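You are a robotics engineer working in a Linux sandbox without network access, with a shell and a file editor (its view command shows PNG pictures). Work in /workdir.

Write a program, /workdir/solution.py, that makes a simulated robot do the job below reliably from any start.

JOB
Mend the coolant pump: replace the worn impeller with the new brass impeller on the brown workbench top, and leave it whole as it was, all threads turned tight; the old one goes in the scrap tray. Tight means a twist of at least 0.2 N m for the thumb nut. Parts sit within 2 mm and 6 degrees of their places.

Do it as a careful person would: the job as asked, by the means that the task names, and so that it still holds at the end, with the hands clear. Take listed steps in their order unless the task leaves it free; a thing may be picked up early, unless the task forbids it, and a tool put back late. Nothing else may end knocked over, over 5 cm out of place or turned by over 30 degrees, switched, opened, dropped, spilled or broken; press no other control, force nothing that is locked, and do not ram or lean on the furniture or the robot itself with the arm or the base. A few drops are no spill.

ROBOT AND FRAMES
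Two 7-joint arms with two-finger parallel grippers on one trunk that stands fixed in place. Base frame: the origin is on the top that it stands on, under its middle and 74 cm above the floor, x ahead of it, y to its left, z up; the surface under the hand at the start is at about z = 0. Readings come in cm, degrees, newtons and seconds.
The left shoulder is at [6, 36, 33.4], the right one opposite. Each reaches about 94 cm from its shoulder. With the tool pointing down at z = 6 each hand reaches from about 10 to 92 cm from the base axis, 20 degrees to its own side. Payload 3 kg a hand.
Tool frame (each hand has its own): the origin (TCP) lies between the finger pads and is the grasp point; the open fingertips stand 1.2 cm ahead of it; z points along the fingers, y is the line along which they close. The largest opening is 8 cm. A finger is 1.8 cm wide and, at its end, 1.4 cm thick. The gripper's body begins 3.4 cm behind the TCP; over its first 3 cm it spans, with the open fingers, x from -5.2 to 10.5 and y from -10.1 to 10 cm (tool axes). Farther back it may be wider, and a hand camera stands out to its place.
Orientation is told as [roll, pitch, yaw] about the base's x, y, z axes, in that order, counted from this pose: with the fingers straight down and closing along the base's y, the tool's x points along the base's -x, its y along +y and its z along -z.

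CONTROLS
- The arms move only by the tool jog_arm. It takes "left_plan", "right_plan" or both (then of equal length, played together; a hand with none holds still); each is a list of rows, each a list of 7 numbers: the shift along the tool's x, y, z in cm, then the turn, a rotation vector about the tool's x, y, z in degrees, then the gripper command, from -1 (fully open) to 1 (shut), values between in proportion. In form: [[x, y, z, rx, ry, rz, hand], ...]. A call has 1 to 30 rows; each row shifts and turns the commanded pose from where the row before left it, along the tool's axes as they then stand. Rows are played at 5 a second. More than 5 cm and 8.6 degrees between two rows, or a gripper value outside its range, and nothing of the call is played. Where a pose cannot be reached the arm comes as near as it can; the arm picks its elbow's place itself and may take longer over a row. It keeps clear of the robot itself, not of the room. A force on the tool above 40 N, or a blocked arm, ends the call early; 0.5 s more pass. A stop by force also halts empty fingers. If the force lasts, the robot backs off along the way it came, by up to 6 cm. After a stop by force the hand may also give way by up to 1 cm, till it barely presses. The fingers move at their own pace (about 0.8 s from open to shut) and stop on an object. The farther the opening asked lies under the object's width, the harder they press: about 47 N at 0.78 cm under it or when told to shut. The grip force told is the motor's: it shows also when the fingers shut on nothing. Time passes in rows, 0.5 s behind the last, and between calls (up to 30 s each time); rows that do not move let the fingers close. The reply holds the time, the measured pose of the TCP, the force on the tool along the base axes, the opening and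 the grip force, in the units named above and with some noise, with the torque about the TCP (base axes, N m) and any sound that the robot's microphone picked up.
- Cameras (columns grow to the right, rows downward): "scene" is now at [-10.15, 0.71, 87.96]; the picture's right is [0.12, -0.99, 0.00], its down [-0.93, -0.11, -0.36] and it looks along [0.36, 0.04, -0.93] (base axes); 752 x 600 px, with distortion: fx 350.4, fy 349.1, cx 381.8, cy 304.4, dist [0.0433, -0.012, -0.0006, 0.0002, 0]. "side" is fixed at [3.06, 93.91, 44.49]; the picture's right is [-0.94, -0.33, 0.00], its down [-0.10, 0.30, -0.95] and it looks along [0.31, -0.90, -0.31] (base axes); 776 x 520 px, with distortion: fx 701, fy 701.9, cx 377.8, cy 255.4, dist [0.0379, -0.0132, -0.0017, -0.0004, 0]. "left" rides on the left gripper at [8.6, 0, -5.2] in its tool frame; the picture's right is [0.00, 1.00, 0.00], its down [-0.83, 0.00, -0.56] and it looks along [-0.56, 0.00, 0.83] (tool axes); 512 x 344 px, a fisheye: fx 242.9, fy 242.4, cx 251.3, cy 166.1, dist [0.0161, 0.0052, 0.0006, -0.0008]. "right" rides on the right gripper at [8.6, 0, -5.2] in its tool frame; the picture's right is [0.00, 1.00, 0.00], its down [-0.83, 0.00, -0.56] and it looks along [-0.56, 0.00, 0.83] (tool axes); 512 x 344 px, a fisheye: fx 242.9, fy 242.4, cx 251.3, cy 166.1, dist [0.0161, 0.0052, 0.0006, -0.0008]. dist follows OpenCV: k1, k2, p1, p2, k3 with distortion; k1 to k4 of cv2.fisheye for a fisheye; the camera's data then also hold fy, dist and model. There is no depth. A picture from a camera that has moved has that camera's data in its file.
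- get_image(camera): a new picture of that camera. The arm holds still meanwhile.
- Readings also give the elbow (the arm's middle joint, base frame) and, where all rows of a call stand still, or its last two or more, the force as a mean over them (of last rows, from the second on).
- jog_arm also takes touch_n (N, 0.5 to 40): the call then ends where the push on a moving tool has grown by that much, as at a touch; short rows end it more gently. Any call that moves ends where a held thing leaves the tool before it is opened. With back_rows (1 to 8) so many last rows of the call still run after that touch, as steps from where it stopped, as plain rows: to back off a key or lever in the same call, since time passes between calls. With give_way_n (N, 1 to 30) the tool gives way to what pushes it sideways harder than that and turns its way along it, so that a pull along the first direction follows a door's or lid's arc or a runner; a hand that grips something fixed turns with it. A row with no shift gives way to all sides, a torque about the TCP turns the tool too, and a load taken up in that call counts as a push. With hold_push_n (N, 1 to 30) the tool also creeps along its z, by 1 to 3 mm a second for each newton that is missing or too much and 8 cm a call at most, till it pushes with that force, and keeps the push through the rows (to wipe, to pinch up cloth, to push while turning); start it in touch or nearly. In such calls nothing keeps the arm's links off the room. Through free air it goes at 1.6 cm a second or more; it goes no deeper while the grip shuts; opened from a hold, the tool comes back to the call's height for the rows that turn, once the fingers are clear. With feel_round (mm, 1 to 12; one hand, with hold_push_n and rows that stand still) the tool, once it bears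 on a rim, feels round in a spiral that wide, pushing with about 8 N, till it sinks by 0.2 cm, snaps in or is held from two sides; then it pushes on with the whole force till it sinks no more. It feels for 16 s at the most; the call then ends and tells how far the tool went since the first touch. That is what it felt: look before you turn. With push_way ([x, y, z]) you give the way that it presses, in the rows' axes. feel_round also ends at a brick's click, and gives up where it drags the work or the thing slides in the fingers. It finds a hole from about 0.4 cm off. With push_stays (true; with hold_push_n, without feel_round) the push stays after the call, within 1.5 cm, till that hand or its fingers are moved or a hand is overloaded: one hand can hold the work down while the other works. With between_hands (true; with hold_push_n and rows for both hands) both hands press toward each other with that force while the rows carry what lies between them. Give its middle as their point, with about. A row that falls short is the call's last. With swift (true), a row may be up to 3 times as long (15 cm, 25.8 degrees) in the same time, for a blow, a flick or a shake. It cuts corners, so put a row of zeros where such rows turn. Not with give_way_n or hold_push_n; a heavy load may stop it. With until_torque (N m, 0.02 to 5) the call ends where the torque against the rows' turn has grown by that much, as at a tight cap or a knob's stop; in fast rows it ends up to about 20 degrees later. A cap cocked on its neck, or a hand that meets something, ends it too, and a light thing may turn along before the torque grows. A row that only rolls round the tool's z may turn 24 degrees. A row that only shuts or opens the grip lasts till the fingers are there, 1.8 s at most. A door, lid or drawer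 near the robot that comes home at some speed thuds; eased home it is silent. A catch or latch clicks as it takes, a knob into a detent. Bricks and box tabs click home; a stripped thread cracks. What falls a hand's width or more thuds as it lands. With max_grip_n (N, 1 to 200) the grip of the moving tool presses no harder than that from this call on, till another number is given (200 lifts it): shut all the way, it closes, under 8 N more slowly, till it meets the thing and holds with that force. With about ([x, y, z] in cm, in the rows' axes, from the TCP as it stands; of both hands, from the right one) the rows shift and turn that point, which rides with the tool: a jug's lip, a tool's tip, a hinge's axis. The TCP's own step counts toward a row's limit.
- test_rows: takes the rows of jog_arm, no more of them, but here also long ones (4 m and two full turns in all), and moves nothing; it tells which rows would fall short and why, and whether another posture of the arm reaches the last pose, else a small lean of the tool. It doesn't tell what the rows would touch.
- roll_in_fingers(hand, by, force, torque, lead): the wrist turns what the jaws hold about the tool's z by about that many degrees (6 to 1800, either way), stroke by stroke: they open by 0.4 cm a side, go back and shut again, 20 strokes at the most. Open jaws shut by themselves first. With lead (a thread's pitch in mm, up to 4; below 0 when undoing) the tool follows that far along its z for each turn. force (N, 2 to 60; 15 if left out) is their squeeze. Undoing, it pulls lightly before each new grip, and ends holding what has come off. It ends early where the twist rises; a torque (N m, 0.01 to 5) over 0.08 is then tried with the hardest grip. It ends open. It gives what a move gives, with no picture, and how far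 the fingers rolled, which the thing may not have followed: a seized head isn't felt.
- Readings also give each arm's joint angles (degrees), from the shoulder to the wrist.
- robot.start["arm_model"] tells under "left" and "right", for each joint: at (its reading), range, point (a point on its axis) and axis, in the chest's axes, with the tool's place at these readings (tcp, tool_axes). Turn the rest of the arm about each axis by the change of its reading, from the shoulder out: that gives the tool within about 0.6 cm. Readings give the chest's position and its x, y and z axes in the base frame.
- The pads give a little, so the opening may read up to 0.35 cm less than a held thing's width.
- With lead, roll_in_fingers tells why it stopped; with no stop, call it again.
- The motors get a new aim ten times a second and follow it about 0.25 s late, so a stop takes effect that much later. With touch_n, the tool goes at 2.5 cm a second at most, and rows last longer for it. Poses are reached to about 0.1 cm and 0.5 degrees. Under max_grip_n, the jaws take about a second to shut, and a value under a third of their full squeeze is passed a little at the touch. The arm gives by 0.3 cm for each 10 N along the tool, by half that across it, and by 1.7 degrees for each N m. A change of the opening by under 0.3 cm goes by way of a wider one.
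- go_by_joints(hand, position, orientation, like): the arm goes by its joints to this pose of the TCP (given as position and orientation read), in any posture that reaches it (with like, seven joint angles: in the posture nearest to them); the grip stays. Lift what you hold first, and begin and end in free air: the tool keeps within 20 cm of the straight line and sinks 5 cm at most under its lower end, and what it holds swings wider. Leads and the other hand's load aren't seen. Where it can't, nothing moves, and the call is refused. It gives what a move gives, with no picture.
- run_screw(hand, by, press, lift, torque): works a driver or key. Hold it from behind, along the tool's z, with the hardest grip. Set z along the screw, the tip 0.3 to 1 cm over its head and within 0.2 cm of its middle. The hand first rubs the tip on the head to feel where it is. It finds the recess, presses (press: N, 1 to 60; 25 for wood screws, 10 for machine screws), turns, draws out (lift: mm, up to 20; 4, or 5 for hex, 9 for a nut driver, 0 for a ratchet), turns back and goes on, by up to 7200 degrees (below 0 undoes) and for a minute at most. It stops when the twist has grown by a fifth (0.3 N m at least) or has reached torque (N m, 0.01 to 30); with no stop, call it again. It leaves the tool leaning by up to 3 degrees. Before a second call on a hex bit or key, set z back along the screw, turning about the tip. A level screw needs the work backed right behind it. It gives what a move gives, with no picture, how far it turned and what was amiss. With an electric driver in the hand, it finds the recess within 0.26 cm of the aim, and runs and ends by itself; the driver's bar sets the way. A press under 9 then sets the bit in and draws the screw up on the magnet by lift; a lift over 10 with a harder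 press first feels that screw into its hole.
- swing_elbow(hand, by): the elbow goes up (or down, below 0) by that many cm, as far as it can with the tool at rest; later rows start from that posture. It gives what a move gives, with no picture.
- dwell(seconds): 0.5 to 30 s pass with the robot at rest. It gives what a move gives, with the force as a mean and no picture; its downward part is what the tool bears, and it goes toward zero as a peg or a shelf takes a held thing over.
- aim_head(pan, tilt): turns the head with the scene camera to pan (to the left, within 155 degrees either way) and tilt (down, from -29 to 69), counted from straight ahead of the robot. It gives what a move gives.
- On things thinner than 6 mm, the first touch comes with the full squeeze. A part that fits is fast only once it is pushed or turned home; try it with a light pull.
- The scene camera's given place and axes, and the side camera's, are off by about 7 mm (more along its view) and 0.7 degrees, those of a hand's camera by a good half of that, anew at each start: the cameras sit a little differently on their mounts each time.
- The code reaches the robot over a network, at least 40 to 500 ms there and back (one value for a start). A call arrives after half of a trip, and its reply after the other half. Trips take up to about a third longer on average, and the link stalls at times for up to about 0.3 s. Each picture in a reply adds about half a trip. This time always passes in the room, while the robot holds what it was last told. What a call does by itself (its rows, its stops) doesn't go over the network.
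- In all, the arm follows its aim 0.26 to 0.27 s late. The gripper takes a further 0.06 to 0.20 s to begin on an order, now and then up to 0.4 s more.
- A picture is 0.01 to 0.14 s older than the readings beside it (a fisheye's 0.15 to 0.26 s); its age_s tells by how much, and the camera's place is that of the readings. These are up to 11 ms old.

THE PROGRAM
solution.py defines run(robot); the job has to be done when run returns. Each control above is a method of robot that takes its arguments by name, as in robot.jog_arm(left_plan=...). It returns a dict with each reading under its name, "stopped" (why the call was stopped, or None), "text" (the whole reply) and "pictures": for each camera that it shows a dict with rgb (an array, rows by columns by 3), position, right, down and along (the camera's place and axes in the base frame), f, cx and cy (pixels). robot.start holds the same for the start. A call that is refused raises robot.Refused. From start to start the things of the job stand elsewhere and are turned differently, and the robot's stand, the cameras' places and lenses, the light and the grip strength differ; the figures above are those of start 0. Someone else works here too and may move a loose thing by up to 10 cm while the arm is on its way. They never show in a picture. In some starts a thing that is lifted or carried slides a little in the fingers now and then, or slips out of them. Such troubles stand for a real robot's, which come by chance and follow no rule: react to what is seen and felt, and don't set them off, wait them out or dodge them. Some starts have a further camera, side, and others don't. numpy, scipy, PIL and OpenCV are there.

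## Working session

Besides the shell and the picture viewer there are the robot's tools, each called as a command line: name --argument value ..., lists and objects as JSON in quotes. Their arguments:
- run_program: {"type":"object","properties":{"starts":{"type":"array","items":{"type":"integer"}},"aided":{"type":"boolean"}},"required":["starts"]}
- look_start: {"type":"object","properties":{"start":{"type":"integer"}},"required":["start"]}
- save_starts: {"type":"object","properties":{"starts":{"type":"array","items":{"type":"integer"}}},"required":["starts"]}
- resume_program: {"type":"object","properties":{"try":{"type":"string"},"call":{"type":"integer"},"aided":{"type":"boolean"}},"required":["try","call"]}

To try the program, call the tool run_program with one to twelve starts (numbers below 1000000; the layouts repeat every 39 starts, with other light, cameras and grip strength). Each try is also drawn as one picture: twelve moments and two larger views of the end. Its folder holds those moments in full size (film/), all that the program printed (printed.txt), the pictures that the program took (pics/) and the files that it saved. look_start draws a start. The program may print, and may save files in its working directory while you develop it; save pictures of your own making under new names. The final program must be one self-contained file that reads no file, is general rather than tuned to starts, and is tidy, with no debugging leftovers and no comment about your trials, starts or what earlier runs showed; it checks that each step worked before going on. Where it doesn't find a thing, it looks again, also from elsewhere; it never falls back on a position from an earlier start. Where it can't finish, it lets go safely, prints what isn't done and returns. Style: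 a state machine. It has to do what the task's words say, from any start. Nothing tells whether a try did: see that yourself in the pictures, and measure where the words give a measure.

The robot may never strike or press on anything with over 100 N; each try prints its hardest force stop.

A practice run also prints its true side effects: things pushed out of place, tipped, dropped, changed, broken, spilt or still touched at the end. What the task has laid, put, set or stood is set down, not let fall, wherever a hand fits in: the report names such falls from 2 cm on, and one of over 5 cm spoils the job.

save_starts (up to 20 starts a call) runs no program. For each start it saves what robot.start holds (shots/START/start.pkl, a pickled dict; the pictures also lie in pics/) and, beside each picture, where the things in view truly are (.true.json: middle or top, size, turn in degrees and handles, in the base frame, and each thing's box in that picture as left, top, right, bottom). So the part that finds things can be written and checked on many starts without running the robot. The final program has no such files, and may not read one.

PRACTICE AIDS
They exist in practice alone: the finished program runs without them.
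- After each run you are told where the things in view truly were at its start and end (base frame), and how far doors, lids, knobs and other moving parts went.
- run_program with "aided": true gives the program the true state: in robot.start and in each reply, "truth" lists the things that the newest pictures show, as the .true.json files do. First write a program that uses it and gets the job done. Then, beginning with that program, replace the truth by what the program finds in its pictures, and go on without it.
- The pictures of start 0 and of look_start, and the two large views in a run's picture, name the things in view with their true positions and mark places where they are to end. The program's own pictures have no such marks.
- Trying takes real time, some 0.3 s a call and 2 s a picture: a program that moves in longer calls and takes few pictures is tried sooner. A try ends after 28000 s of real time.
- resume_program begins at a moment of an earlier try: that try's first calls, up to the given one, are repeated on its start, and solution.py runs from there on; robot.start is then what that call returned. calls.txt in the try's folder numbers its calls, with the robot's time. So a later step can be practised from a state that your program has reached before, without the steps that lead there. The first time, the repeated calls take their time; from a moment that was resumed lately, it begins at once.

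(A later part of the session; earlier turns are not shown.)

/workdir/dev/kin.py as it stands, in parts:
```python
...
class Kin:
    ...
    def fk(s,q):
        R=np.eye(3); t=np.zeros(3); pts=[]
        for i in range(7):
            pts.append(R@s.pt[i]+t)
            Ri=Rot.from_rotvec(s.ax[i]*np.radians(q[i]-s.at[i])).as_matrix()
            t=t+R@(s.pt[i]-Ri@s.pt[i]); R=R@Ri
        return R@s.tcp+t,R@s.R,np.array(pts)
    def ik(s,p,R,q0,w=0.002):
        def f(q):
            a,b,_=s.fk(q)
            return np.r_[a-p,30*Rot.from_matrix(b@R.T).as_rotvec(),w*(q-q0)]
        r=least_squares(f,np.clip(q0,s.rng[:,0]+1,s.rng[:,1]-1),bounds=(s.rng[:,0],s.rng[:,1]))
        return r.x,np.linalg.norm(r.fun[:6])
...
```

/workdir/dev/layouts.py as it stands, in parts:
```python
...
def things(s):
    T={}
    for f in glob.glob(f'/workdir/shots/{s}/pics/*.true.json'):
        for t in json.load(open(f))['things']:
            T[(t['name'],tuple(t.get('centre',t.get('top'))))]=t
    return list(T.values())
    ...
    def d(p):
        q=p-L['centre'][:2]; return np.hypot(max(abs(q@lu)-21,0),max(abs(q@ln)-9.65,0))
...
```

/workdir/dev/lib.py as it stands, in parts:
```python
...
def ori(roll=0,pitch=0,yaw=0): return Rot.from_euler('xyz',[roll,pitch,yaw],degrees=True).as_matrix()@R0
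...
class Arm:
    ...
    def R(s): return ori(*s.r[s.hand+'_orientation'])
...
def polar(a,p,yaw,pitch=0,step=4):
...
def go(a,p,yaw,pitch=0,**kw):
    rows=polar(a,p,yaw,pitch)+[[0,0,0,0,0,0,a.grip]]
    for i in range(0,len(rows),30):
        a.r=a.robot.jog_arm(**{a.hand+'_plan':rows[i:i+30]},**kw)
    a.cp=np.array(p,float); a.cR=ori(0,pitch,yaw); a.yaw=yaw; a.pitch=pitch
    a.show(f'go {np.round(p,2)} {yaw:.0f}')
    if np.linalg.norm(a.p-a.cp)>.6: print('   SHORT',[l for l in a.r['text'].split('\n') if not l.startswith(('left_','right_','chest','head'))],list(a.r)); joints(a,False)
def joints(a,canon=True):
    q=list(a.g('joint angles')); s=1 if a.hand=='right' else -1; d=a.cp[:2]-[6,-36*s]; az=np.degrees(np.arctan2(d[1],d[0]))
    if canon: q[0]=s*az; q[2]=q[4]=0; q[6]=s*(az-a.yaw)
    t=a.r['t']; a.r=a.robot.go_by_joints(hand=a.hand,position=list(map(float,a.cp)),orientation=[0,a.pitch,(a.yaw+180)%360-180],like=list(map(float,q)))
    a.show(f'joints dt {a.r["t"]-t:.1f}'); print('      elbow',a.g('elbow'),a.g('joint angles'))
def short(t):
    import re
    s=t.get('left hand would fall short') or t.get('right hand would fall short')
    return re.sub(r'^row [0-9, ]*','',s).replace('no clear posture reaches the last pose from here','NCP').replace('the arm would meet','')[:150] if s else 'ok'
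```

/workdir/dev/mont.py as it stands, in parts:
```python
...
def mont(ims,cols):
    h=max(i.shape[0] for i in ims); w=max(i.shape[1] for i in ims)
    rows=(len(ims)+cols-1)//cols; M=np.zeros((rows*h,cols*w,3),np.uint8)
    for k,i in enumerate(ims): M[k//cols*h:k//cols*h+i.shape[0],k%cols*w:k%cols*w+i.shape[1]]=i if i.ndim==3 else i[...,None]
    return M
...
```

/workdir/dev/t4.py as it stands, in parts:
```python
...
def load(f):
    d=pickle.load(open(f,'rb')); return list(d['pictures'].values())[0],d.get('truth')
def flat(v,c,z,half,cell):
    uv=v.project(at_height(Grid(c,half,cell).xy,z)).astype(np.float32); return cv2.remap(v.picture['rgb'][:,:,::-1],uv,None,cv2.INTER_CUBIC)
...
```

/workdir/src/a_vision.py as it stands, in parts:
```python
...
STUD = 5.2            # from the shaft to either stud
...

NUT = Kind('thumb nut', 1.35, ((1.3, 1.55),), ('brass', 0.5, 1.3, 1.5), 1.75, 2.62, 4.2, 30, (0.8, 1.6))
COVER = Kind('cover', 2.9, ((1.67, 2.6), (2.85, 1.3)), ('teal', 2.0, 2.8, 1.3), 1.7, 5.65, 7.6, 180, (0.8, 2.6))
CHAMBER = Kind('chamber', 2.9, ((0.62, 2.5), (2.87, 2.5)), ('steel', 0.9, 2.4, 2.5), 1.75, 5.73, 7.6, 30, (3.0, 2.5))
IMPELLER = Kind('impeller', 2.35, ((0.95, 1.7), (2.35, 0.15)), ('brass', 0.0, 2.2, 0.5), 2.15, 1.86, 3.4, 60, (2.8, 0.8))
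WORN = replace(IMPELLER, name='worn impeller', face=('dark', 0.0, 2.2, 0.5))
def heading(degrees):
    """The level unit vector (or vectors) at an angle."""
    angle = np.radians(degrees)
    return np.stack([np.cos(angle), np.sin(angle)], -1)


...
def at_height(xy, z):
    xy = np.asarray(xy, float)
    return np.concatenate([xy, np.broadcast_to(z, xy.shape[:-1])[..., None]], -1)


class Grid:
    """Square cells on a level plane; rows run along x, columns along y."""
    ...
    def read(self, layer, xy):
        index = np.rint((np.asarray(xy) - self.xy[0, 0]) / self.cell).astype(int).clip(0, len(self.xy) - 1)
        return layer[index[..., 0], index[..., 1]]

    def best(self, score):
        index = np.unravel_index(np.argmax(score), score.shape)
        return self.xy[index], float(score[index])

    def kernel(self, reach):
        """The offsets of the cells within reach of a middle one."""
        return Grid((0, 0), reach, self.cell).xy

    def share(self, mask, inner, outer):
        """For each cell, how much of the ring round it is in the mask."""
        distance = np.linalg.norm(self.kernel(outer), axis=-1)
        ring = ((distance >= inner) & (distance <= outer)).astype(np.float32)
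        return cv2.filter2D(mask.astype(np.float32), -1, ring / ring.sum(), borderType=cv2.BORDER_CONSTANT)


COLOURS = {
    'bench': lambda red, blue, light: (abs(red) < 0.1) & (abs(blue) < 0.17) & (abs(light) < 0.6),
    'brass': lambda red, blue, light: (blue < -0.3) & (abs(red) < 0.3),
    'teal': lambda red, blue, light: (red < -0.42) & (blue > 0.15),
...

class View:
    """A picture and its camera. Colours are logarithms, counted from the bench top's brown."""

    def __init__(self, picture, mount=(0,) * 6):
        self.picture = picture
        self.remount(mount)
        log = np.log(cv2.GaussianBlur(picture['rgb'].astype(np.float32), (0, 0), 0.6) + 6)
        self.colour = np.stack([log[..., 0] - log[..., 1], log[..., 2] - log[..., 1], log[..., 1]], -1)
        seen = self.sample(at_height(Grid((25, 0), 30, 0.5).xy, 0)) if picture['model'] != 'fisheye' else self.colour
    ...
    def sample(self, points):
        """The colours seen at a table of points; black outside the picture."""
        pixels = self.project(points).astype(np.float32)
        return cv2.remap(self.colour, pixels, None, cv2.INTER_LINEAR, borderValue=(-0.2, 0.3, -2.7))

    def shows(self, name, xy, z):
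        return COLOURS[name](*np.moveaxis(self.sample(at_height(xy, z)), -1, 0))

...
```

View /workdir/my/a.png

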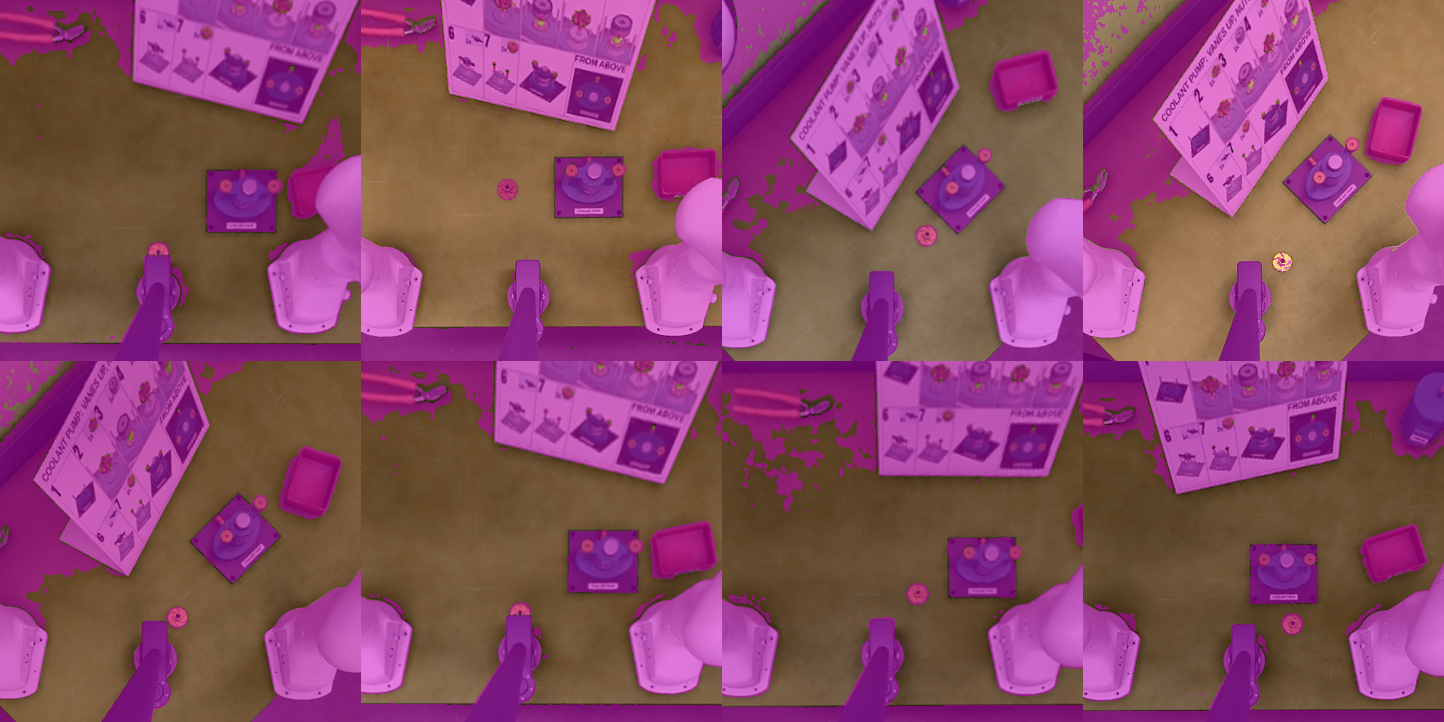

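```bash
cd /workdir; python - <<'E'
s=open('src/a_vision.py').read()
s=s.replace("""    'brass': lambda red, blue, light: (blue < -0.3) & (abs(red) < 0.3),""","""    'brass': lambda red, blue, light: ((blue < -0.3) | (blue < 0.1) & (light > 0.4)) & (abs(red) < 0.35),""")
s=s.replace("(abs(red) < 0.1) & (abs(blue) < 0.17) & (abs(light) < 0.6)","(abs(red) < 0.1) & (abs(blue) < 0.17) & (light > -0.8) & (light < 0.45)")
s=s.replace("2.62, 4.2,","2.62, 3.8,").replace("5.65, 7.6,","5.65, 7.2,").replace("5.73, 7.6,","5.73, 7.2,").replace("1.86, 3.4,","1.86, 3.2,")
open('src/a_vision.py','w').write(s)
E
cat > src/b_bench.py <<'E'
from a_vision import *
#---

HAND = ((0, -6.8, 3.4), (0, -3.4, 3.4), (0, 3.4, 3.4), (0, 6.8, 3.4), (3.3, 0, 2), (-4, 0, 4), (-7.5, 0, 3.6))


def footprint(kind):
    """Discs (ahead, aside, radius) that cover a part and the open fingers round it."""
    finger = kind.opening / 2 + 0.7
    lugs = [(ahead, 0, 1) for ahead in (-STUD, -3.7, 3.7, STUD)] if kind is COVER else []
    return [(0, 0, kind.radius), (0, -finger, 1.2), (0, finger, 1.2)] + lugs


def placed(discs, xy, yaw):
    """The middles of such discs for a hand (or many) at xy, and their radii."""
    ahead, aside, radii = np.array(discs, float).T
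    xy, yaw = np.asarray(xy)[..., None, :], np.asarray(yaw)[..., None]
    return xy + ahead[:, None] * heading(yaw) + aside[:, None] * heading(yaw + 90), radii


class Bench:
    """A map of the bench top. What is not known to be bare or low counts as tall."""

    def __init__(self):
        self.grid = Grid((30, 0), 70, 0.5)
        self.bare = np.zeros(self.grid.xy.shape[:2], bool)
        self.low = np.zeros_like(self.bare)
        self.tall = np.zeros_like(self.bare)

    def cover(self, discs, xy, yaw=0.0):
        middles, radii = placed(discs, xy, yaw)
        return (np.linalg.norm(self.grid.xy[:, :, None] - middles, axis=-1) <= radii).any(-1)

    def distances(self, mask):
        return cv2.distanceTransform((~mask).astype(np.uint8), cv2.DIST_L2, 5) * self.grid.cell

    def room(self, kind, xy, yaw, others):
        """The least gap (cm) that the hand, and the fingers with the part, leave to anything, for each place and yaw."""
        tall = self.tall | ~(self.bare | self.low)
        gaps = []
        for discs, mask in ((HAND, tall), (footprint(kind), ~self.bare | others)):
            middles, radii = placed(discs, xy, yaw)
            gaps.append((self.grid.read(self.distances(mask), middles) - radii).min(-1))
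        return np.minimum(*gaps)
E
cat > dev/t8.py <<'E'
import sys; sys.path[:0]=['dev','src']; from t4 import *; from b_bench import *
from layouts import things
ims=[]
for s in [int(a) for a in sys.argv[1:]] or range(39):
    st=pickle.load(open(f'shots/{s}/start.pkl','rb')); v=View(st['pictures']['scene']); T=things(s)
    g=lambda n:[t for t in T if t['name']==n]
    c=g('suction cover')[0]; P=np.array(c['centre'][:2]); py=c['yaw'] if s else 90; I=np.array(g('brass impeller')[0]['centre'][:2])
    B=Bench(); G=B.grid
    # shift by the impeller
    near=np.linalg.norm(G.xy-I,axis=-1)<4
    xy,_=G.best(near*G.share(v.shows('brass',G.xy,.7),0,2.6)); sh=xy-I
    B.bare=G.share(v.shows('bench',G.xy+sh,0),0,1.0)>0.6
    B.low=B.cover([(0,0,16)],P)&(G.share(v.shows('black',G.xy+sh,0)|v.shows('teal',G.xy+sh,0),0,2)>.1)&B.cover([(0,0,13)],P)|B.cover([(0,0,4)],I)|(G.share(v.shows('red',G.xy+sh,0),0,2)>.1)
    B.tall=B.cover([(0,0,2.9),(-5.2,0,1.4),(5.2,0,1.4),(-3.5,0,1.4),(3.5,0,1.4)],P,py)
    base=np.array([6,36 if s else -36]); sign=-1 if s else 1
    C=Grid(P,40,1.0).xy.reshape(-1,2); r=np.linalg.norm(C-base,axis=1); C=C[(r>31)&(r<77)&(C[:,0]>10)]
    Y=py+np.arange(-180,181,15.); az=np.degrees(np.arctan2(*(C-base).T[::-1])); tw=-sign*(Y[None]-az[:,None]); ok=(tw>-195)&(tw<105)
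    others=B.cover(footprint(IMPELLER)[:1]+[(0,0,3.5)],I); out=[]
    im=flat(v,np.array([30,0])+sh,0,70,0.5); im[~B.bare]=im[~B.bare]//2+np.uint8([60,0,60])
    for k in (COVER,CHAMBER,CHAMBER,IMPELLER,NUT,NUT,WORN):
        room=B.room(k,C[:,None],Y[None],others)
        sc=np.where(ok,10*np.minimum(room,1.5)+np.minimum(room,3)-0.3*np.linalg.norm(C-P,axis=1)[:,None]-0.01*abs(Y-py),-99)
        i,j=np.unravel_index(sc.argmax(),sc.shape); m=B.cover(footprint(k),C[i],Y[j]); others|=m; im[m]=(0,255,0); out.append(f'{room[i,j]:.1f}@{C[i].round()}{Y[j]:.0f}')
    print(s,' '.join(out)); ims.append(cv2.resize(im[::-1,::-1][70:210,60:250],None,fx=2,fy=2))
cv2.imwrite('my/a.png',mont(ims,4))
E
python dev/t8.py 0 1 3 4 8 9 10 15 16 24 27 30 33 38 2 13
```

```text
0 2.5@[24.  5.]135 2.8@[36. 18.]30 2.4@[10. 15.]30 2.8@[34.  8.]105 1.6@[16.  6.]180 1.9@[38. 27.]15 3.1@[34. -1.]105
1 3.0@[19. -6.]-75 1.7@[ 30. -35.]-150 1.6@[ 49. -24.]-45 1.1@[ 36. -34.]30 1.3@[ 10. -20.]-105 0.8@[25. -8.]-60 1.3@[10. -8.]-225
3 3.0@[24. -4.]-105 1.7@[ 15. -16.]-45 2.1@[37. -6.]30 2.3@[ 44. -18.]-165 1.5@[ 48. -22.]-30 2.5@[30.  2.]15 2.2@[20.  2.]-45
4 3.1@[ 13. -16.]-60 1.7@[ 49. -26.]-45 2.0@[17. -0.]-195 1.2@[ 14. -10.]-105 1.3@[ 44. -20.]-165 1.3@[ 13. -24.]-105 1.1@[23. -0.]30
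8 2.2@[20. -5.]-75 1.6@[ 10. -19.]-105 2.2@[ 51. -22.]45 1.9@[10. -9.]-225 0.8@[ 45. -21.]-180 0.4@[26. -8.]-60 0.4@[ 28. -32.]-150
9 3.0@[ 14. -20.]-120 2.5@[ 20. -10.]-75 0.4@[21. -2.]30 0.8@[ 12. -14.]-75 0.6@[ 20. -26.]-90 0.9@[16. -4.]-180 0.6@[16.  6.]-15
10 2.5@[ 14. -16.]-60 2.8@[21. -7.]-60 2.1@[ 46. -19.]-165 2.8@[ 54. -20.]45 1.3@[21. -0.]30 1.3@[ 52. -25.]-135 0.9@[17. -2.]-180
15 2.8@[ 12. -18.]-75 1.0@[ 39. -34.]-225 0.8@[ 31. -36.]-150 0.9@[13. -6.]-195 0.4@[ 19. -16.]-30 0.3@[ 18. -22.]-105 0.2@[ 46. -28.]-60
16 3.0@[21. -4.]-75 2.9@[ 46. -18.]-150 1.5@[ 12. -20.]-105 1.5@[ 38. -12.]-165 1.6@[ 34. -36.]-150 1.9@[ 52. -24.]-60 2.1@[ 53. -16.]45
24 3.2@[ 17. -10.]0 3.0@[ 46. -16.]15 2.1@[26. -4.]-75 2.2@[ 39. -12.]-165 2.6@[ 52. -22.]-45 1.9@[20.  0.]-45 1.3@[34. -8.]15
27 3.1@[ 13. -16.]-60 1.3@[ 18. -26.]-105 1.3@[ 34. -36.]-150 1.0@[ 25. -30.]-75 1.3@[ 22. -10.]-15 0.9@[ 49. -26.]-60 0.6@[ 40. -32.]-225
30 3.0@[ 16. -12.]0 2.0@[25. -6.]-75 1.7@[ 45. -16.]15 2.3@[ 11. -20.]-90 0.7@[ 19. -16.]-30 0.8@[ 39. -12.]-165 0.6@[ 50. -20.]-15
33 2.9@[ 11. -18.]-75 3.0@[24. -2.]0 1.5@[ 51. -26.]45 1.3@[31. -6.]30 3.2@[20.  6.]-30 1.5@[16. -0.]-165 0.6@[ 24. -10.]-105
38 2.5@[ 12. -18.]-75 2.3@[ 25. -32.]-165 1.7@[ 34. -36.]-60 1.5@[11. -8.]-225 0.9@[ 19. -26.]-105 0.8@[19. -4.]30 0.3@[ 18. -22.]-105
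2 3.2@[34.  3.]-90 2.7@[ 10. -19.]-120 3.5@[38. -9.]-30 2.6@[24.  4.]-75 2.0@[ 10. -11.]-225 2.8@[26. 10.]-90 3.1@[32. 15.]-90
13 3.0@[22. -3.]-90 2.7@[34. -8.]-90 2.0@[ 36. -16.]-30 1.8@[ 10. -20.]-135 2.5@[14. -8.]-75 3.1@[34. -1.]-90 3.0@[30.  5.]-90
```

View /workdir/my/a.png

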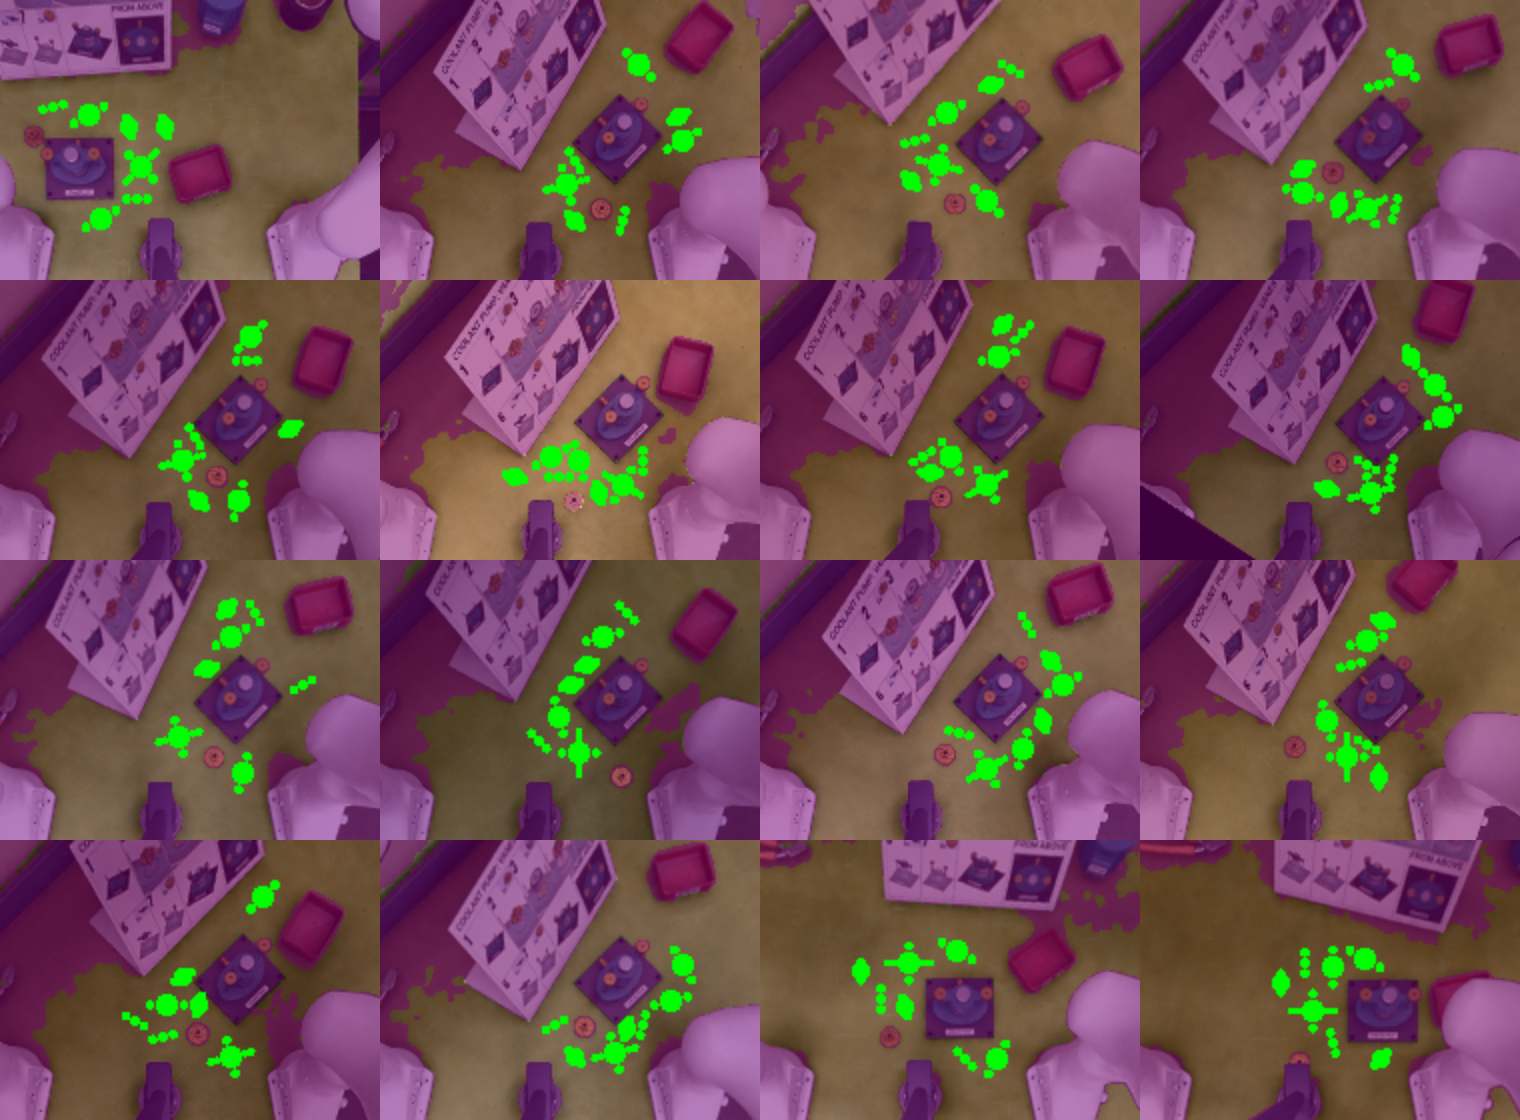

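```bash
cd /workdir; cat > solution.py <<'E'
import sys,re; sys.path.insert(0,'/workdir/dev')
from lib import *
def run(robot):
    P=np.array([30,-19.5,0])
    a=Arm(robot,'left'); b=Arm(robot,'right')
    for h in (a,b):
        h.yaw=0;h.pitch=0; go(h,np.r_[h.cp[:2],42],0)
    az=np.arctan2(P[1]+36,P[0]-6)-np.pi
    go(b,[6+50*np.cos(az),-36+50*np.sin(az),50],np.degrees(az)); joints(b)
    go(a,P+[0,0,42],-70); joints(a)
    go(a,[25,-10,30],-70)
    out=[]
    for name,c,r0,r1,azs in (('post',(0,0),24,6,(-70,-35,0,35)),('idle',(6,-36),32,10,(0,40,75)),('own',(6,36),38,14,(-55,))):
      for az in azs:
        u=np.array([np.cos(np.radians(az)),np.sin(np.radians(az)),0]); S=np.r_[c,0]+r0*u; E=np.r_[c,0]+r1*u
        if name=='post' and az==-70: S=np.array([18,-14,0.]); E=np.array([-4,-14,0.]); r0=18; r1=-4; u=np.array([1.,0,0])
        if name=='post' and az==35: S=np.array([20,8,0.]); E=np.array([-2,8,0.]); r0=20; r1=-2; u=np.array([1.,0,0])
        if name=='idle' and az==75: S=np.array([14,-14,0.]); E=np.array([14,-32,0.]); r0=-14; r1=-32; u=np.array([0,1.,0])
        line=[]
        for yaw in range(-240,31,30):
            pre=polar(a,S+[0,0,1.75],yaw,step=22); R=ori(0,0,yaw); n=int(r0-r1)
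            rows=pre+[[*map(float,R.T@(-u)),0,0,0,-1]]*n
            t=robot.test_rows(left_plan=rows[:30]); s=t.get('left hand would fall short')
            k=int(re.search(r'\d+',s).group()) if s else 99
            line.append(f'{yaw}:{r0-(k-1-len(pre)) if k>len(pre) else "X"}' if s else f'{yaw}:ok')
            if s and yaw in(-150,-60): out.append(f'{name} {az} {yaw} {short(t)}')
        print('LIMIT',name,az,' '.join(line))
    print('\n'.join(out))
E
```

```text
(no output)
```

run_program --starts '[38]'

```text
start 38: the program ran to its end; ended at 25 s after 88 calls; force stops 0; side effects: none; picture: runs/017_start38/film.png
truly, at the start (base frame, cm): brass impeller middle [18.4, -10.9, 0.9], turned -101.0 degrees; stage chamber middle [30.0, -19.5, 3.5], turned -45.0 degrees; stage chamber middle [30.0, -19.5, 5.6], turned -45.0 degrees; suction cover middle [30.0, -19.5, 7.9], turned -45.0 degrees; thumb nut middle [26.4, -15.8, 8.7], turned -45.0 degrees; thumb nut middle [33.7, -23.1, 8.7], turned -45.0 degrees; scrap top [56.4, -35.2, 0.4], turned -76.0 degrees; pump leaflet middle [42.6, 0.0, 13.3], turned -31.0 degrees; electric motor middle [80.8, -17.9, 5.6], turned -65.0 degrees; scrap tray middle [56.4, -35.2, 1.5], turned -76.0 degrees
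truly, at the end (base frame, cm): brass impeller middle [18.4, -10.9, 0.9], turned -101.0 degrees; stage chamber middle [30.0, -19.5, 3.5], turned -45.0 degrees; stage chamber middle [30.0, -19.5, 5.6], turned -45.0 degrees; suction cover middle [30.0, -19.5, 7.9], turned -45.0 degrees; thumb nut middle [26.4, -15.8, 8.7], turned -45.0 degrees; thumb nut middle [33.7, -23.1, 8.7], turned -45.0 degrees; scrap top [56.4, -35.2, 0.4], turned -76.0 degrees; pump leaflet middle [42.6, 0.0, 13.3], turned -31.0 degrees
0.02] gap 7.98 0.1 q7 -1.2 
joints dt 1.4 | t 17.3 p [ 30.   -19.54  41.95] o [0.0, 0.0, -70.1] F [0.2, -0.6, 0.3] T [-0.01, -0.01, 0.01] gap 7.98 0.1 q7 -3.3 
      elbow [10.86, 24.56, 63.52] [65.3, 7.7, 1.4, 95.8, -0.2, 76.5, -3.3]
go [ 25 -10  30] -70 | t 19.1 p [24.9  -9.95 30.05] o [0.1, -0.1, -70.1] F [0.6, 0.2, 0.2] T [-0.02, -0.03, -0.03] gap 7.98 0.0 q7 -2.7 
LIMIT post -70 -240:3 -210:3 -180:3 -150:4 -120:4 -90:5 -60:5 -30:6 0:8 30:9
LIMIT post -35 -240:9 -210:9 -180:8 -150:12 -120:15 -90:11 -60:11 -30:16 0:8 30:15
LIMIT post 0 -240:11 -210:9 -180:9 -150:9 -120:11 -90:14 -60:11 -30:9 0:14 30:9
LIMIT post 35 -240:11 -210:10 -180:7 -150:3 -120:4 -90:4 -60:11 -30:10 0:7 30:12
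LIMIT idle 0 -240:19 -210:16 -180:16 -150:16 -120:19 -90:21 -60:20 -30:20 0:21 30:19
LIMIT idle 40 -240:21 -210:21 -180:17 -150:16 -120:16 -90:18 -60:21 -30:20 0:18 30:22
LIMIT idle 75 -240:-19 -210:-17 -180:-17 -150:-22 -120:-22 -90:-22 -60:-19 -30:-17 0:-17 30:-19
LIMIT own -55 -240:16 -210:16 -180:19 -150:21 -120:21 -90:19 -60:22 -30:21 0:19 30:21
post -70 -150 (row 17:  the robot's body; short by 0.9 cm and 0.0 degrees; NCP; it does with the tool turned by [13.0, 7.0, 0.0] degrees about the base axes)
post -70 -60 (row 16:  the robot's body; short by 0.9 cm and 0.0 degrees; another posture of the arm reaches the last pose)
post -35 -150 (row 9:  the robot's body; short by 0.8 cm and 0.0 degrees; NCP)
post -35 -60 (row 10:  the robot's body; short by 0.7 cm and 0.0 degrees; NCP)
post 0 -150 (row 12:  the robot's body; short by 0.5 cm and 0.0 degrees; NCP)
post 0 -60 (row 10:  the robot's body; short by 1.2 cm and 0.0 degrees; NCP)
post 35 -150 (row 20:  the robot's body; short by 1.0 cm and 0.0 degrees; NCP)
post 35 -60 (row 12:  the robot's body; short by 0.9 cm and 0.0 degrees; NCP; it does with the tool turned by [-4.0, -14.0, 0.0] degrees about the base axes)
idle 0 -150 (row 19:  the robot's body; short by 1.0 cm and 0.0 degrees; NCP)
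idle 0 -60 (row 15:  the other arm; short by 0.7 cm and 0.0 degrees; NCP)
idle 40 -150 (row 19:  the robot's body; short by 0.9 cm and 0.0 degrees; NCP)
idle 40 -60 (row 14:  the robot's body; short by 0.5 cm and 0.0 degrees; NCP)
idle 75 -150 (row 11:  the robot's body; short by 0.7 cm and 0.0 degrees; NCP)
idle 75 -60 (row 8:  the robot's body; short by 0.7 cm and 0.0 degrees; NCP)
own -55 -150 (row 20:  the robot's body; short by 1.0 cm and 0.0 degrees; NCP)
own -55 -60 (row 19:  the robot's body; short by 0.6 cm and 0.0 degrees; NCP)
```

```bash
cd /workdir; python dev/kin.py | head -30; python - <<'E'
import pickle
st=pickle.load(open('/workdir/shots/0/start.pkl','rb')); print(st['arm_model']['left']['range']); print(st.keys())
E
```

```text
1 14 [ 69.1  22.1 -33.7 174.  135.7  17.4 -99.7] 0.01
1 16 [ 73.1  23.6 -38.1 172.7 128.6  18.4 -92.6] 0.01
1 18 [-47.4  37.6  56.9 174.   68.9 -33.  -60.3] 2.22
1 20 [-46.4  36.8  55.4 174.   64.6 -33.  -56.9] 0.9
1 22 [-40.6  31.7  50.6 174.   59.1 -28.3 -50.4] 0.01
1 25 [ 40.1  20.9 -18.2 161.9 106.4   6.7 -83.6] 0.01
1 30 [ -0.   18.3  -0.  168.8  -0.   -7.1   0. ] 0.0
1 70 [-0. 53.  0. 87.  0. 40. -0.] 0.0
1 75 [-0.  62.4  0.  68.7  0.  48.9 -0. ] 0.0
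1 80 [-0.  84.3  0.  27.5 -0.  68.   0. ] 0.18
1 83 [-0.  84.8  0.1 26.8 -0.1 65.8  0. ] 2.69
8 14 [ 137.2   -0.9 -164.   174.  -146.1   -5.7  119. ] 2.23
8 16 [  83.4   10.4 -104.4  174.  -130.3  -13.2  109.8] 0.02
8 18 [ 136.9   -2.  -164.   174.  -126.7   -2.8   99.6] 2.48
8 20 [ 137.    -3.1 -164.   174.  -111.5   -1.4   84.5] 2.56
8 22 [ 62.2 -49.2 -96.9 174.  -89.9  49.8  53.2] 2.36
8 25 [ 61.5 -37.1 -90.6 174.  -82.7  37.4  51.6] 0.02
8 30 [ -0.   -2.3  -0.  173.2  -0.    9.1  -0. ] 0.0
8 70 [-0.  44.9  0.  89.9  0.  45.1 -0. ] 0.0
8 75 [-0.  54.4  0.  72.4  0.  53.2 -0. ] 0.0
8 80 [-0.  71.   0.  41.6 -0.  67.4  0. ] 0.01
8 83 [-0.  79.3  0.1 26.8 -0.1 71.8  0. ] 2.01
15 14 [ 57.  -99.  -78.5 174.  -71.6 107.2  52.9] 9.11
15 16 [ 56.8 -99.  -80.1 174.  -74.4 105.8  52.3] 7.56
15 18 [ 56.7 -99.  -81.5 174.  -77.2 104.5  51.8] 6.01
15 20 [ 56.6 -99.  -82.8 174.  -79.9 103.1  51.3] 4.45
15 22 [ 56.5 -99.  -84.  174.  -82.4 101.8  50.9] 2.88
15 25 [ 56.4 -99.  -85.7 174.  -86.2  99.8  50.4] 0.51
15 30 [ -0.  -21.7  -0.  173.9  -0.   27.8   0. ] 0.0
15 70 [-0.  38.2  0.  90.4  0.  51.5 -0. ] 0.0
[[-164.0, 164.0], [-99.0, 99.0], [-164.0, 164.0], [6.0, 174.0], [-164.0, 164.0], [-33.0, 179.0], [-209.0, 119.0]]
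dict_keys(['stopped', 'text', 't', 'left_position', 'left_orientation', 'left_ft_force', 'left_wrist_torque', 'left_finger_gap', 'left_finger_force', 'left_joint angles', 'left_elbow', 'right_position', 'right_orientation', 'right_ft_force', 'right_wrist_torque', 'right_finger_gap', 'right_finger_force', 'right_joint angles', 'right_elbow', 'chest position', 'chest axes', 'head pan, tilt', 'pictures', 'arm_model'])
```

```bash
cd /workdir; cat > dev/t9.py <<'E'
import sys; sys.path[:0]=['dev','src']; from t4 import *
ims=[]
for s in (1,9,15,24,33,38,5,22,34,12,18,28):
    st=pickle.load(open(f'shots/{s}/start.pkl','rb')); v=View(st['pictures']['scene'])
    g=Grid((30,-5),45,0.25); im=flat(v,(30,-5),0,45,0.25); c=v.sample(at_height(g.xy,0))
    cs=cv2.GaussianBlur(c,(0,0),1.0); gx,gy=np.gradient(cs,0.25,axis=(0,1)); e=np.sqrt((gx**2+gy**2).sum(-1))
    red,blue,light=np.moveaxis(cs,-1,0)
    m=(abs(red)<0.15)&(abs(blue)<0.22)&(light>-1.5)&(light<.5)&(e<0.3)
    im[~m]=im[~m]//2+np.uint8([100,0,100]); ims.append(im[::-1,::-1])
    print(s,[g.read(cs,p).round(2) for p in ((20,-27),(30,25),(18,-25))])
cv2.imwrite('my/a.png',mont(ims,4))
E
python dev/t9.py
```

```text
1 [array([ 0.04, -0.15, -0.28], dtype=float32), array([ 0.06, -0.28, -0.28], dtype=float32), array([ 0.02, -0.14, -0.19], dtype=float32)]
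9 [array([ 0.03, -0.07, -0.14], dtype=float32), array([ 0.07, -0.29, -0.4 ], dtype=float32), array([ 0.01, -0.04, -0.11], dtype=float32)]
15 [array([ 0.03, -0.09, -0.18], dtype=float32), array([ 0.1 , -0.44, -0.44], dtype=float32), array([ 0.02, -0.08, -0.17], dtype=float32)]
24 [array([ 0.03, -0.14, -0.24], dtype=float32), array([ 0.05, -0.2 , -0.22], dtype=float32), array([ 0.03, -0.14, -0.21], dtype=float32)]
33 [array([ 0.05, -0.21, -0.31], dtype=float32), array([ 0.06, -0.23, -0.23], dtype=float32), array([ 0.05, -0.17, -0.26], dtype=float32)]
38 [array([ 0.02, -0.05, -0.17], dtype=float32), array([ 0.08, -0.26, -0.3 ], dtype=float32), array([ 0.  , -0.02, -0.12], dtype=float32)]
5 [array([-0.01,  0.03,  0.07], dtype=float32), array([-0.01,  0.02,  0.03], dtype=float32), array([-0.01,  0.03,  0.1 ], dtype=float32)]
22 [array([ 0.01, -0.01,  0.  ], dtype=float32), array([-0.  ,  0.04,  0.02], dtype=float32), array([ 0.01, -0.01,  0.02], dtype=float32)]
34 [array([ 0.04, -0.13, -0.26], dtype=float32), array([ 0.06, -0.25, -0.33], dtype=float32), array([ 0.03, -0.09, -0.22], dtype=float32)]
12 [array([-0.06,  0.12, -0.26], dtype=float32), array([-0.01, -0.03, -0.  ], dtype=float32), array([-0.01,  0.04,  0.08], dtype=float32)]
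18 [array([-0.01,  0.05,  0.07], dtype=float32), array([ 0.01, -0.04, -0.03], dtype=float32), array([-0.02,  0.04,  0.11], dtype=float32)]
28 [array([ 0.3 , -0.33, -0.64], dtype=float32), array([-0.  ,  0.  ,  0.03], dtype=float32), array([-0.  ,  0.01, -0.01], dtype=float32)]
```

View /workdir/my/a.png

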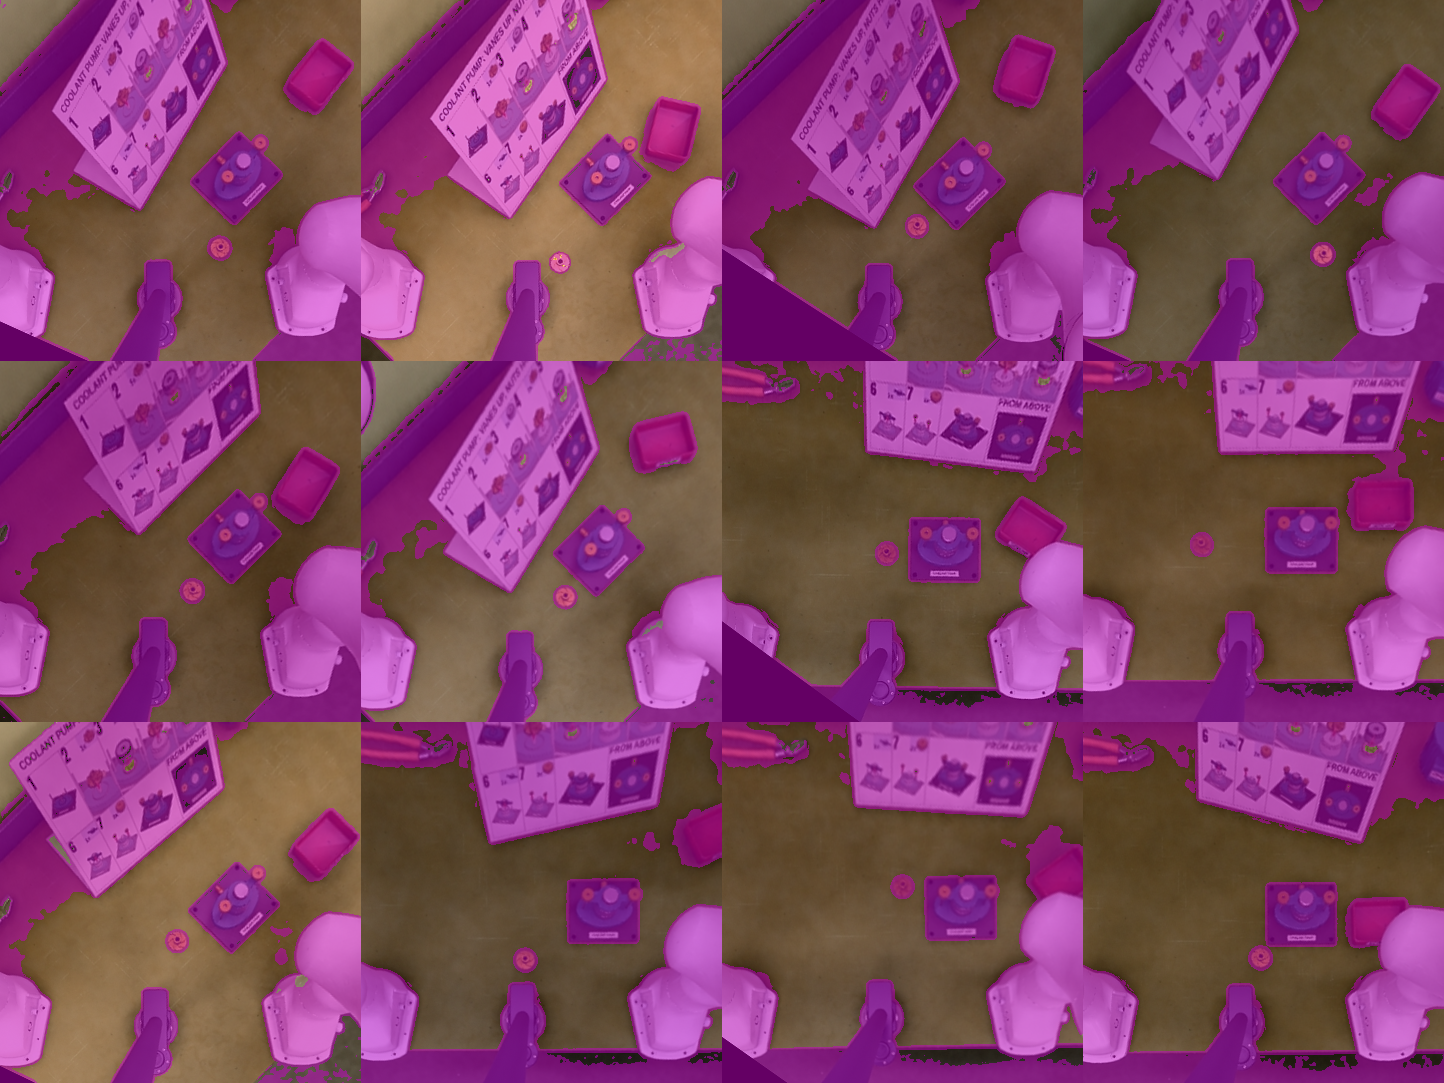

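```bash
cd /workdir; python - <<'E'
import sys; sys.path.insert(0,'dev')
from kin import *; from lib import ori
from layouts import things
st=pickle.load(open('shots/0/start.pkl','rb')); k=Kin(st,'right')
for lean in (0,15,25,35):
  for r in (70,74,77,79,81,83,85):
    q,e=k.ik(np.array([6+r,-36,2.5]),ori(0,lean,0),np.array([0,50,0,80,0,50,0.]))
    if e<.1: p=k.fk(q)[2]; print(lean,r,q[[1,3,5]].round(),[(round(a[0]-6),round(a[2])) for a in p[[2,3,4,5,6]]])
for s in (1,4,8,9,10,15,27,30,35,38,33,2,11,36):
    T=things(s); L=[t for t in T if t['name']=='pump leaflet'][0]; tr=[t for t in T if t['name']=='scrap tray'][0]
    u=np.array([np.cos(np.radians(L['yaw'])),np.sin(np.radians(L['yaw']))]); d=np.array(tr['centre'][:2])-[6,36]; d/=np.linalg.norm(d); n=np.array([-d[1],d[0]])
    print(s,[ (round((np.array(L['centre'][:2])+a*u-[6,36])@d),round((np.array(L['centre'][:2])+a*u-[6,36])@n)) for a in(-21,21)])
E
```

```text
0 70 [51. 88. 41.] [(25, 53), (30, 47), (61, 23), (61, 23), (70, 13)]
0 74 [58. 74. 48.] [(27, 50), (31, 43), (65, 23), (65, 23), (74, 13)]
0 77 [66. 60. 54.] [(29, 46), (32, 39), (68, 23), (68, 23), (77, 13)]
0 79 [73. 46. 61.] [(30, 43), (33, 35), (70, 23), (70, 23), (79, 13)]
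15 70 [60. 68. 67.] [(27, 49), (32, 42), (67, 25), (67, 25), (73, 12)]
15 74 [74. 41. 79.] [(30, 42), (33, 34), (71, 25), (71, 25), (77, 12)]
25 70 [74. 43. 89.] [(30, 42), (33, 34), (71, 25), (71, 25), (74, 12)]
1 [(31, 6), (69, 25)]
4 [(30, 9), (68, 26)]
8 [(27, 9), (64, 29)]
9 [(30, 8), (67, 28)]
10 [(27, 8), (61, 32)]
15 [(31, -1), (69, 17)]
27 [(31, 5), (70, 21)]
30 [(30, 4), (69, 20)]
35 [(34, 21), (76, 26)]
38 [(31, 1), (70, 18)]
33 [(36, 17), (76, 31)]
2 [(47, 38), (84, 20)]
11 [(44, 43), (81, 24)]
36 [(43, 37), (84, 27)]
```

```bash
cd /workdir; python - <<'E'
s=open('src/a_vision.py').read()
a=s.index("COLOURS = {"); b=s.index("class View")
s=s[:a]+'''def tint(blue, light):
    """How much bluer a colour is than the bench in a shadow that deep."""
    return blue - 0.7 * np.clip(light, -0.6, 0.1)


COLOURS = {
    'bench': lambda red, blue, light: (abs(red) < 0.13) & (abs(tint(blue, light)) < 0.2) & (abs(light + 0.25) < 0.7),
    'brass': lambda red, blue, light: (abs(red) < 0.35) & ((tint(blue, light) < -0.3) | (blue < 0.1) & (light > 0.45)),
    'teal': lambda red, blue, light: (red < -0.42) & (blue > 0.15),
    'red': lambda red, blue, light: (red > 0.28) & (blue > -0.15),
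    'steel': lambda red, blue, light: (red > -0.5) & (red < -0.08) & (blue > 0.17),
    'dark': lambda red, blue, light: light < -0.35,
}


'''+s[b:]
open('src/a_vision.py','w').write(s)
E
cat > dev/t8.py <<'E'
import sys; sys.path[:0]=['dev','src']; from t4 import *; from b_bench import *
from layouts import things
ims=[]
for s in [int(a) for a in sys.argv[1:]] or range(39):
    st=pickle.load(open(f'shots/{s}/start.pkl','rb')); v=View(st['pictures']['scene']); T=things(s)
    g=lambda n:[t for t in T if t['name']==n]
    c=g('suction cover')[0]; P=np.array(c['centre'][:2]); py=c['yaw'] if s else 90; I=np.array(g('brass impeller')[0]['centre'][:2])
    B=Bench(); G=B.grid
    def box(xy,a,b): return (abs(xy@heading(py))<a)&(abs(xy@heading(py+90))<b)
    g2=Grid(P,16,0.25); k=g2.kernel(13); ker=box(k,9.4,8.4)*1.-2*box(k,8.35,7.4)*1.+box(k,7.3,6.4)
    xy,_=g2.best(cv2.filter2D(v.shows('bench',g2.xy,0.4).astype(np.float32),-1,ker.astype(np.float32))*(np.linalg.norm(g2.xy-P,axis=-1)<4)); sh=xy-P
    v.origin[:2]-=sh
    B.bare=G.share(v.shows('bench',G.xy,0),0,1.0)>0.55
    B.low=box(G.xy-P,12.5,10)|B.cover([(0,0,4)],I)|(G.share(v.shows('red',G.xy,0),0,2)>.1)
    B.bare&=~B.cover([(0,0,2.4)],I)
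    base=np.array([6,36 if s else -36]); sign=-1 if s else 1
    B.tall=B.cover([(0,0,2.9),(-5.2,0,1.4),(5.2,0,1.4),(-3.5,0,1.4),(3.5,0,1.4)],P,py)|B.cover([(0,0,11)],base*[1,-1])
    C=Grid(P,40,1.0).xy.reshape(-1,2); r=np.linalg.norm(C-base,axis=1); C=C[(r>31)&(r<77)&(C[:,0]>9)]
    C=C[G.read(B.distances(~(B.bare|B.low)),C)>5]
    Y=py+np.arange(-180,181,15.); az=np.degrees(np.arctan2(*(C-base).T[::-1])); tw=-sign*(Y[None]-az[:,None]); ok=(tw>-195)&(tw<105)
    r2=np.linalg.norm(C-base*[1,-1],axis=1)
    for margin in (2,1.5,1.0,0.7,0.4):
      others=B.cover([(0,0,3.3)],I); out=[]
      im=flat(v,np.array([30,0]),0,70,0.5); im[~B.bare]=im[~B.bare]//2+np.uint8([60,0,60])
      for k in (COVER,CHAMBER,CHAMBER,WORN,IMPELLER,NUT,NUT):
        room=B.room(k,C[:,None],Y[None],others)
        sc=np.where(ok&(room>=margin)&((r2>31)|(k is not WORN))[:,None],-0.3*np.linalg.norm(C-P,axis=1)[:,None]-0.01*abs(Y-py),-99)
        if sc.max()<-90: break
        i,j=np.unravel_index(sc.argmax(),sc.shape); m=B.cover(footprint(k),C[i],Y[j]); others|=m; im[m]=(0,255,0); out.append(f'{C[i].round()}{Y[j]:.0f}')
      else: break
    print(s,sh,margin,len(out),' '.join(out)); ims.append(cv2.resize(im[::-1,::-1][70:210,60:250],None,fx=2,fy=2))
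cv2.imwrite('my/a.png',mont(ims,4))
E
python dev/t8.py 0 1 3 4 8 9 10 15 16 24 27 30 33 38 35 13
```

```text
0 [ 0.   -0.25] 2 7 [34.  8.]90 [22.  6.]75 [36. 20.]30 [38. 30.]0 [10. 16.]135 [30. -1.]75 [38.  1.]15
1 [-0.25  0.5 ] 1.0 7 [20. -7.]-45 [ 33. -35.]-30 [ 45. -16.]45 [ 46. -23.]-120 [ 18. -23.]-105 [ 27. -32.]-165 [ 51. -26.]-45
3 [-0.5   1.25] 2 7 [27. -4.]-30 [ 39. -10.]15 [ 47. -20.]-45 [22.  4.]-45 [ 14. -20.]-105 [ 50. -26.]-75 [ 56. -22.]30
4 [-0.5  0.5] 1.0 7 [ 15. -16.]-60 [ 36. -34.]-30 [ 45. -22.]-30 [ 44. -30.]-60 [ 51. -26.]-60 [26. -4.]30 [16. -8.]0
8 [0. 0.] 1.0 7 [21. -8.]-90 [ 16. -21.]-120 [ 46. -24.]-45 [ 45. -17.]45 [  9. -15.]-45 [ 51. -26.]-30 [14. -6.]-195
9 [-0.25 -1.25] 0.4 7 [ 16. -16.]-60 [ 23. -10.]-75 [ 47. -26.]-165 [18. -6.]-75 [ 19. -24.]-105 [ 53. -24.]45 [16.  6.]-15
10 [0.25 0.75] 1.5 7 [19. -9.]-90 [ 15. -20.]-120 [ 44. -13.]45 [ 47. -21.]-105 [ 12. -13.]-90 [23. -3.]30 [ 50. -26.]-45
15 [-1.25  0.25] 0.4 7 [ 16. -16.]-60 [ 35. -32.]-30 [ 44. -26.]-45 [14. -6.]-180 [ 19. -24.]-105 [ 28. -32.]-150 [ 46. -30.]-45
16 [-1.    0.25] 2 7 [22. -6.]-90 [ 47. -20.]-45 [ 55. -22.]-45 [ 38. -32.]-15 [ 44. -12.]45 [ 11. -18.]-120 [18.  0.]-195
24 [0.   0.75] 1.5 7 [ 19. -10.]-90 [27. -4.]-75 [ 45. -16.]0 [ 38. -10.]-165 [ 50. -22.]-30 [ 13. -14.]-90 [22.  0.]-90
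27 [-0.25  0.25] 0.7 7 [ 15. -18.]-60 [ 36. -34.]-30 [ 45. -26.]-45 [ 23. -10.]-75 [ 29. -34.]-150 [ 43. -32.]-75 [20. -2.]30
30 [0.5  0.75] 1.5 7 [ 19. -10.]-90 [ 45. -16.]15 [ 15. -20.]-120 [26. -4.]30 [ 28. -34.]-150 [ 13. -14.]-90 [ 50. -22.]-30
33 [0.5 1. ] 1.5 7 [24. -4.]-15 [ 15. -20.]-120 [ 51. -24.]45 [21.  2.]-45 [ 11. -14.]-105 [26.  6.]15 [30. 14.]-45
38 [-3.  0.] 1.0 7 [ 32. -34.]-45 [ 45. -26.]-45 [ 16. -22.]-120 [19. -4.]30 [ 24. -30.]-165 [ 11. -16.]-45 [13. -8.]-225
35 [-0.25  0.75] 2 7 [22. -6.]-90 [ 15. -15.]-45 [35. -5.]30 [27.  2.]-15 [22.  7.]-45 [ 11. -10.]-225 [28. 14.]-45
13 [ 1.75 -0.25] 2 7 [22. -4.]-90 [ 36. -20.]-30 [34. -8.]-90 [ 36. -30.]-15 [ 10. -16.]-135 [12. -9.]-255 [34. -2.]-90
```

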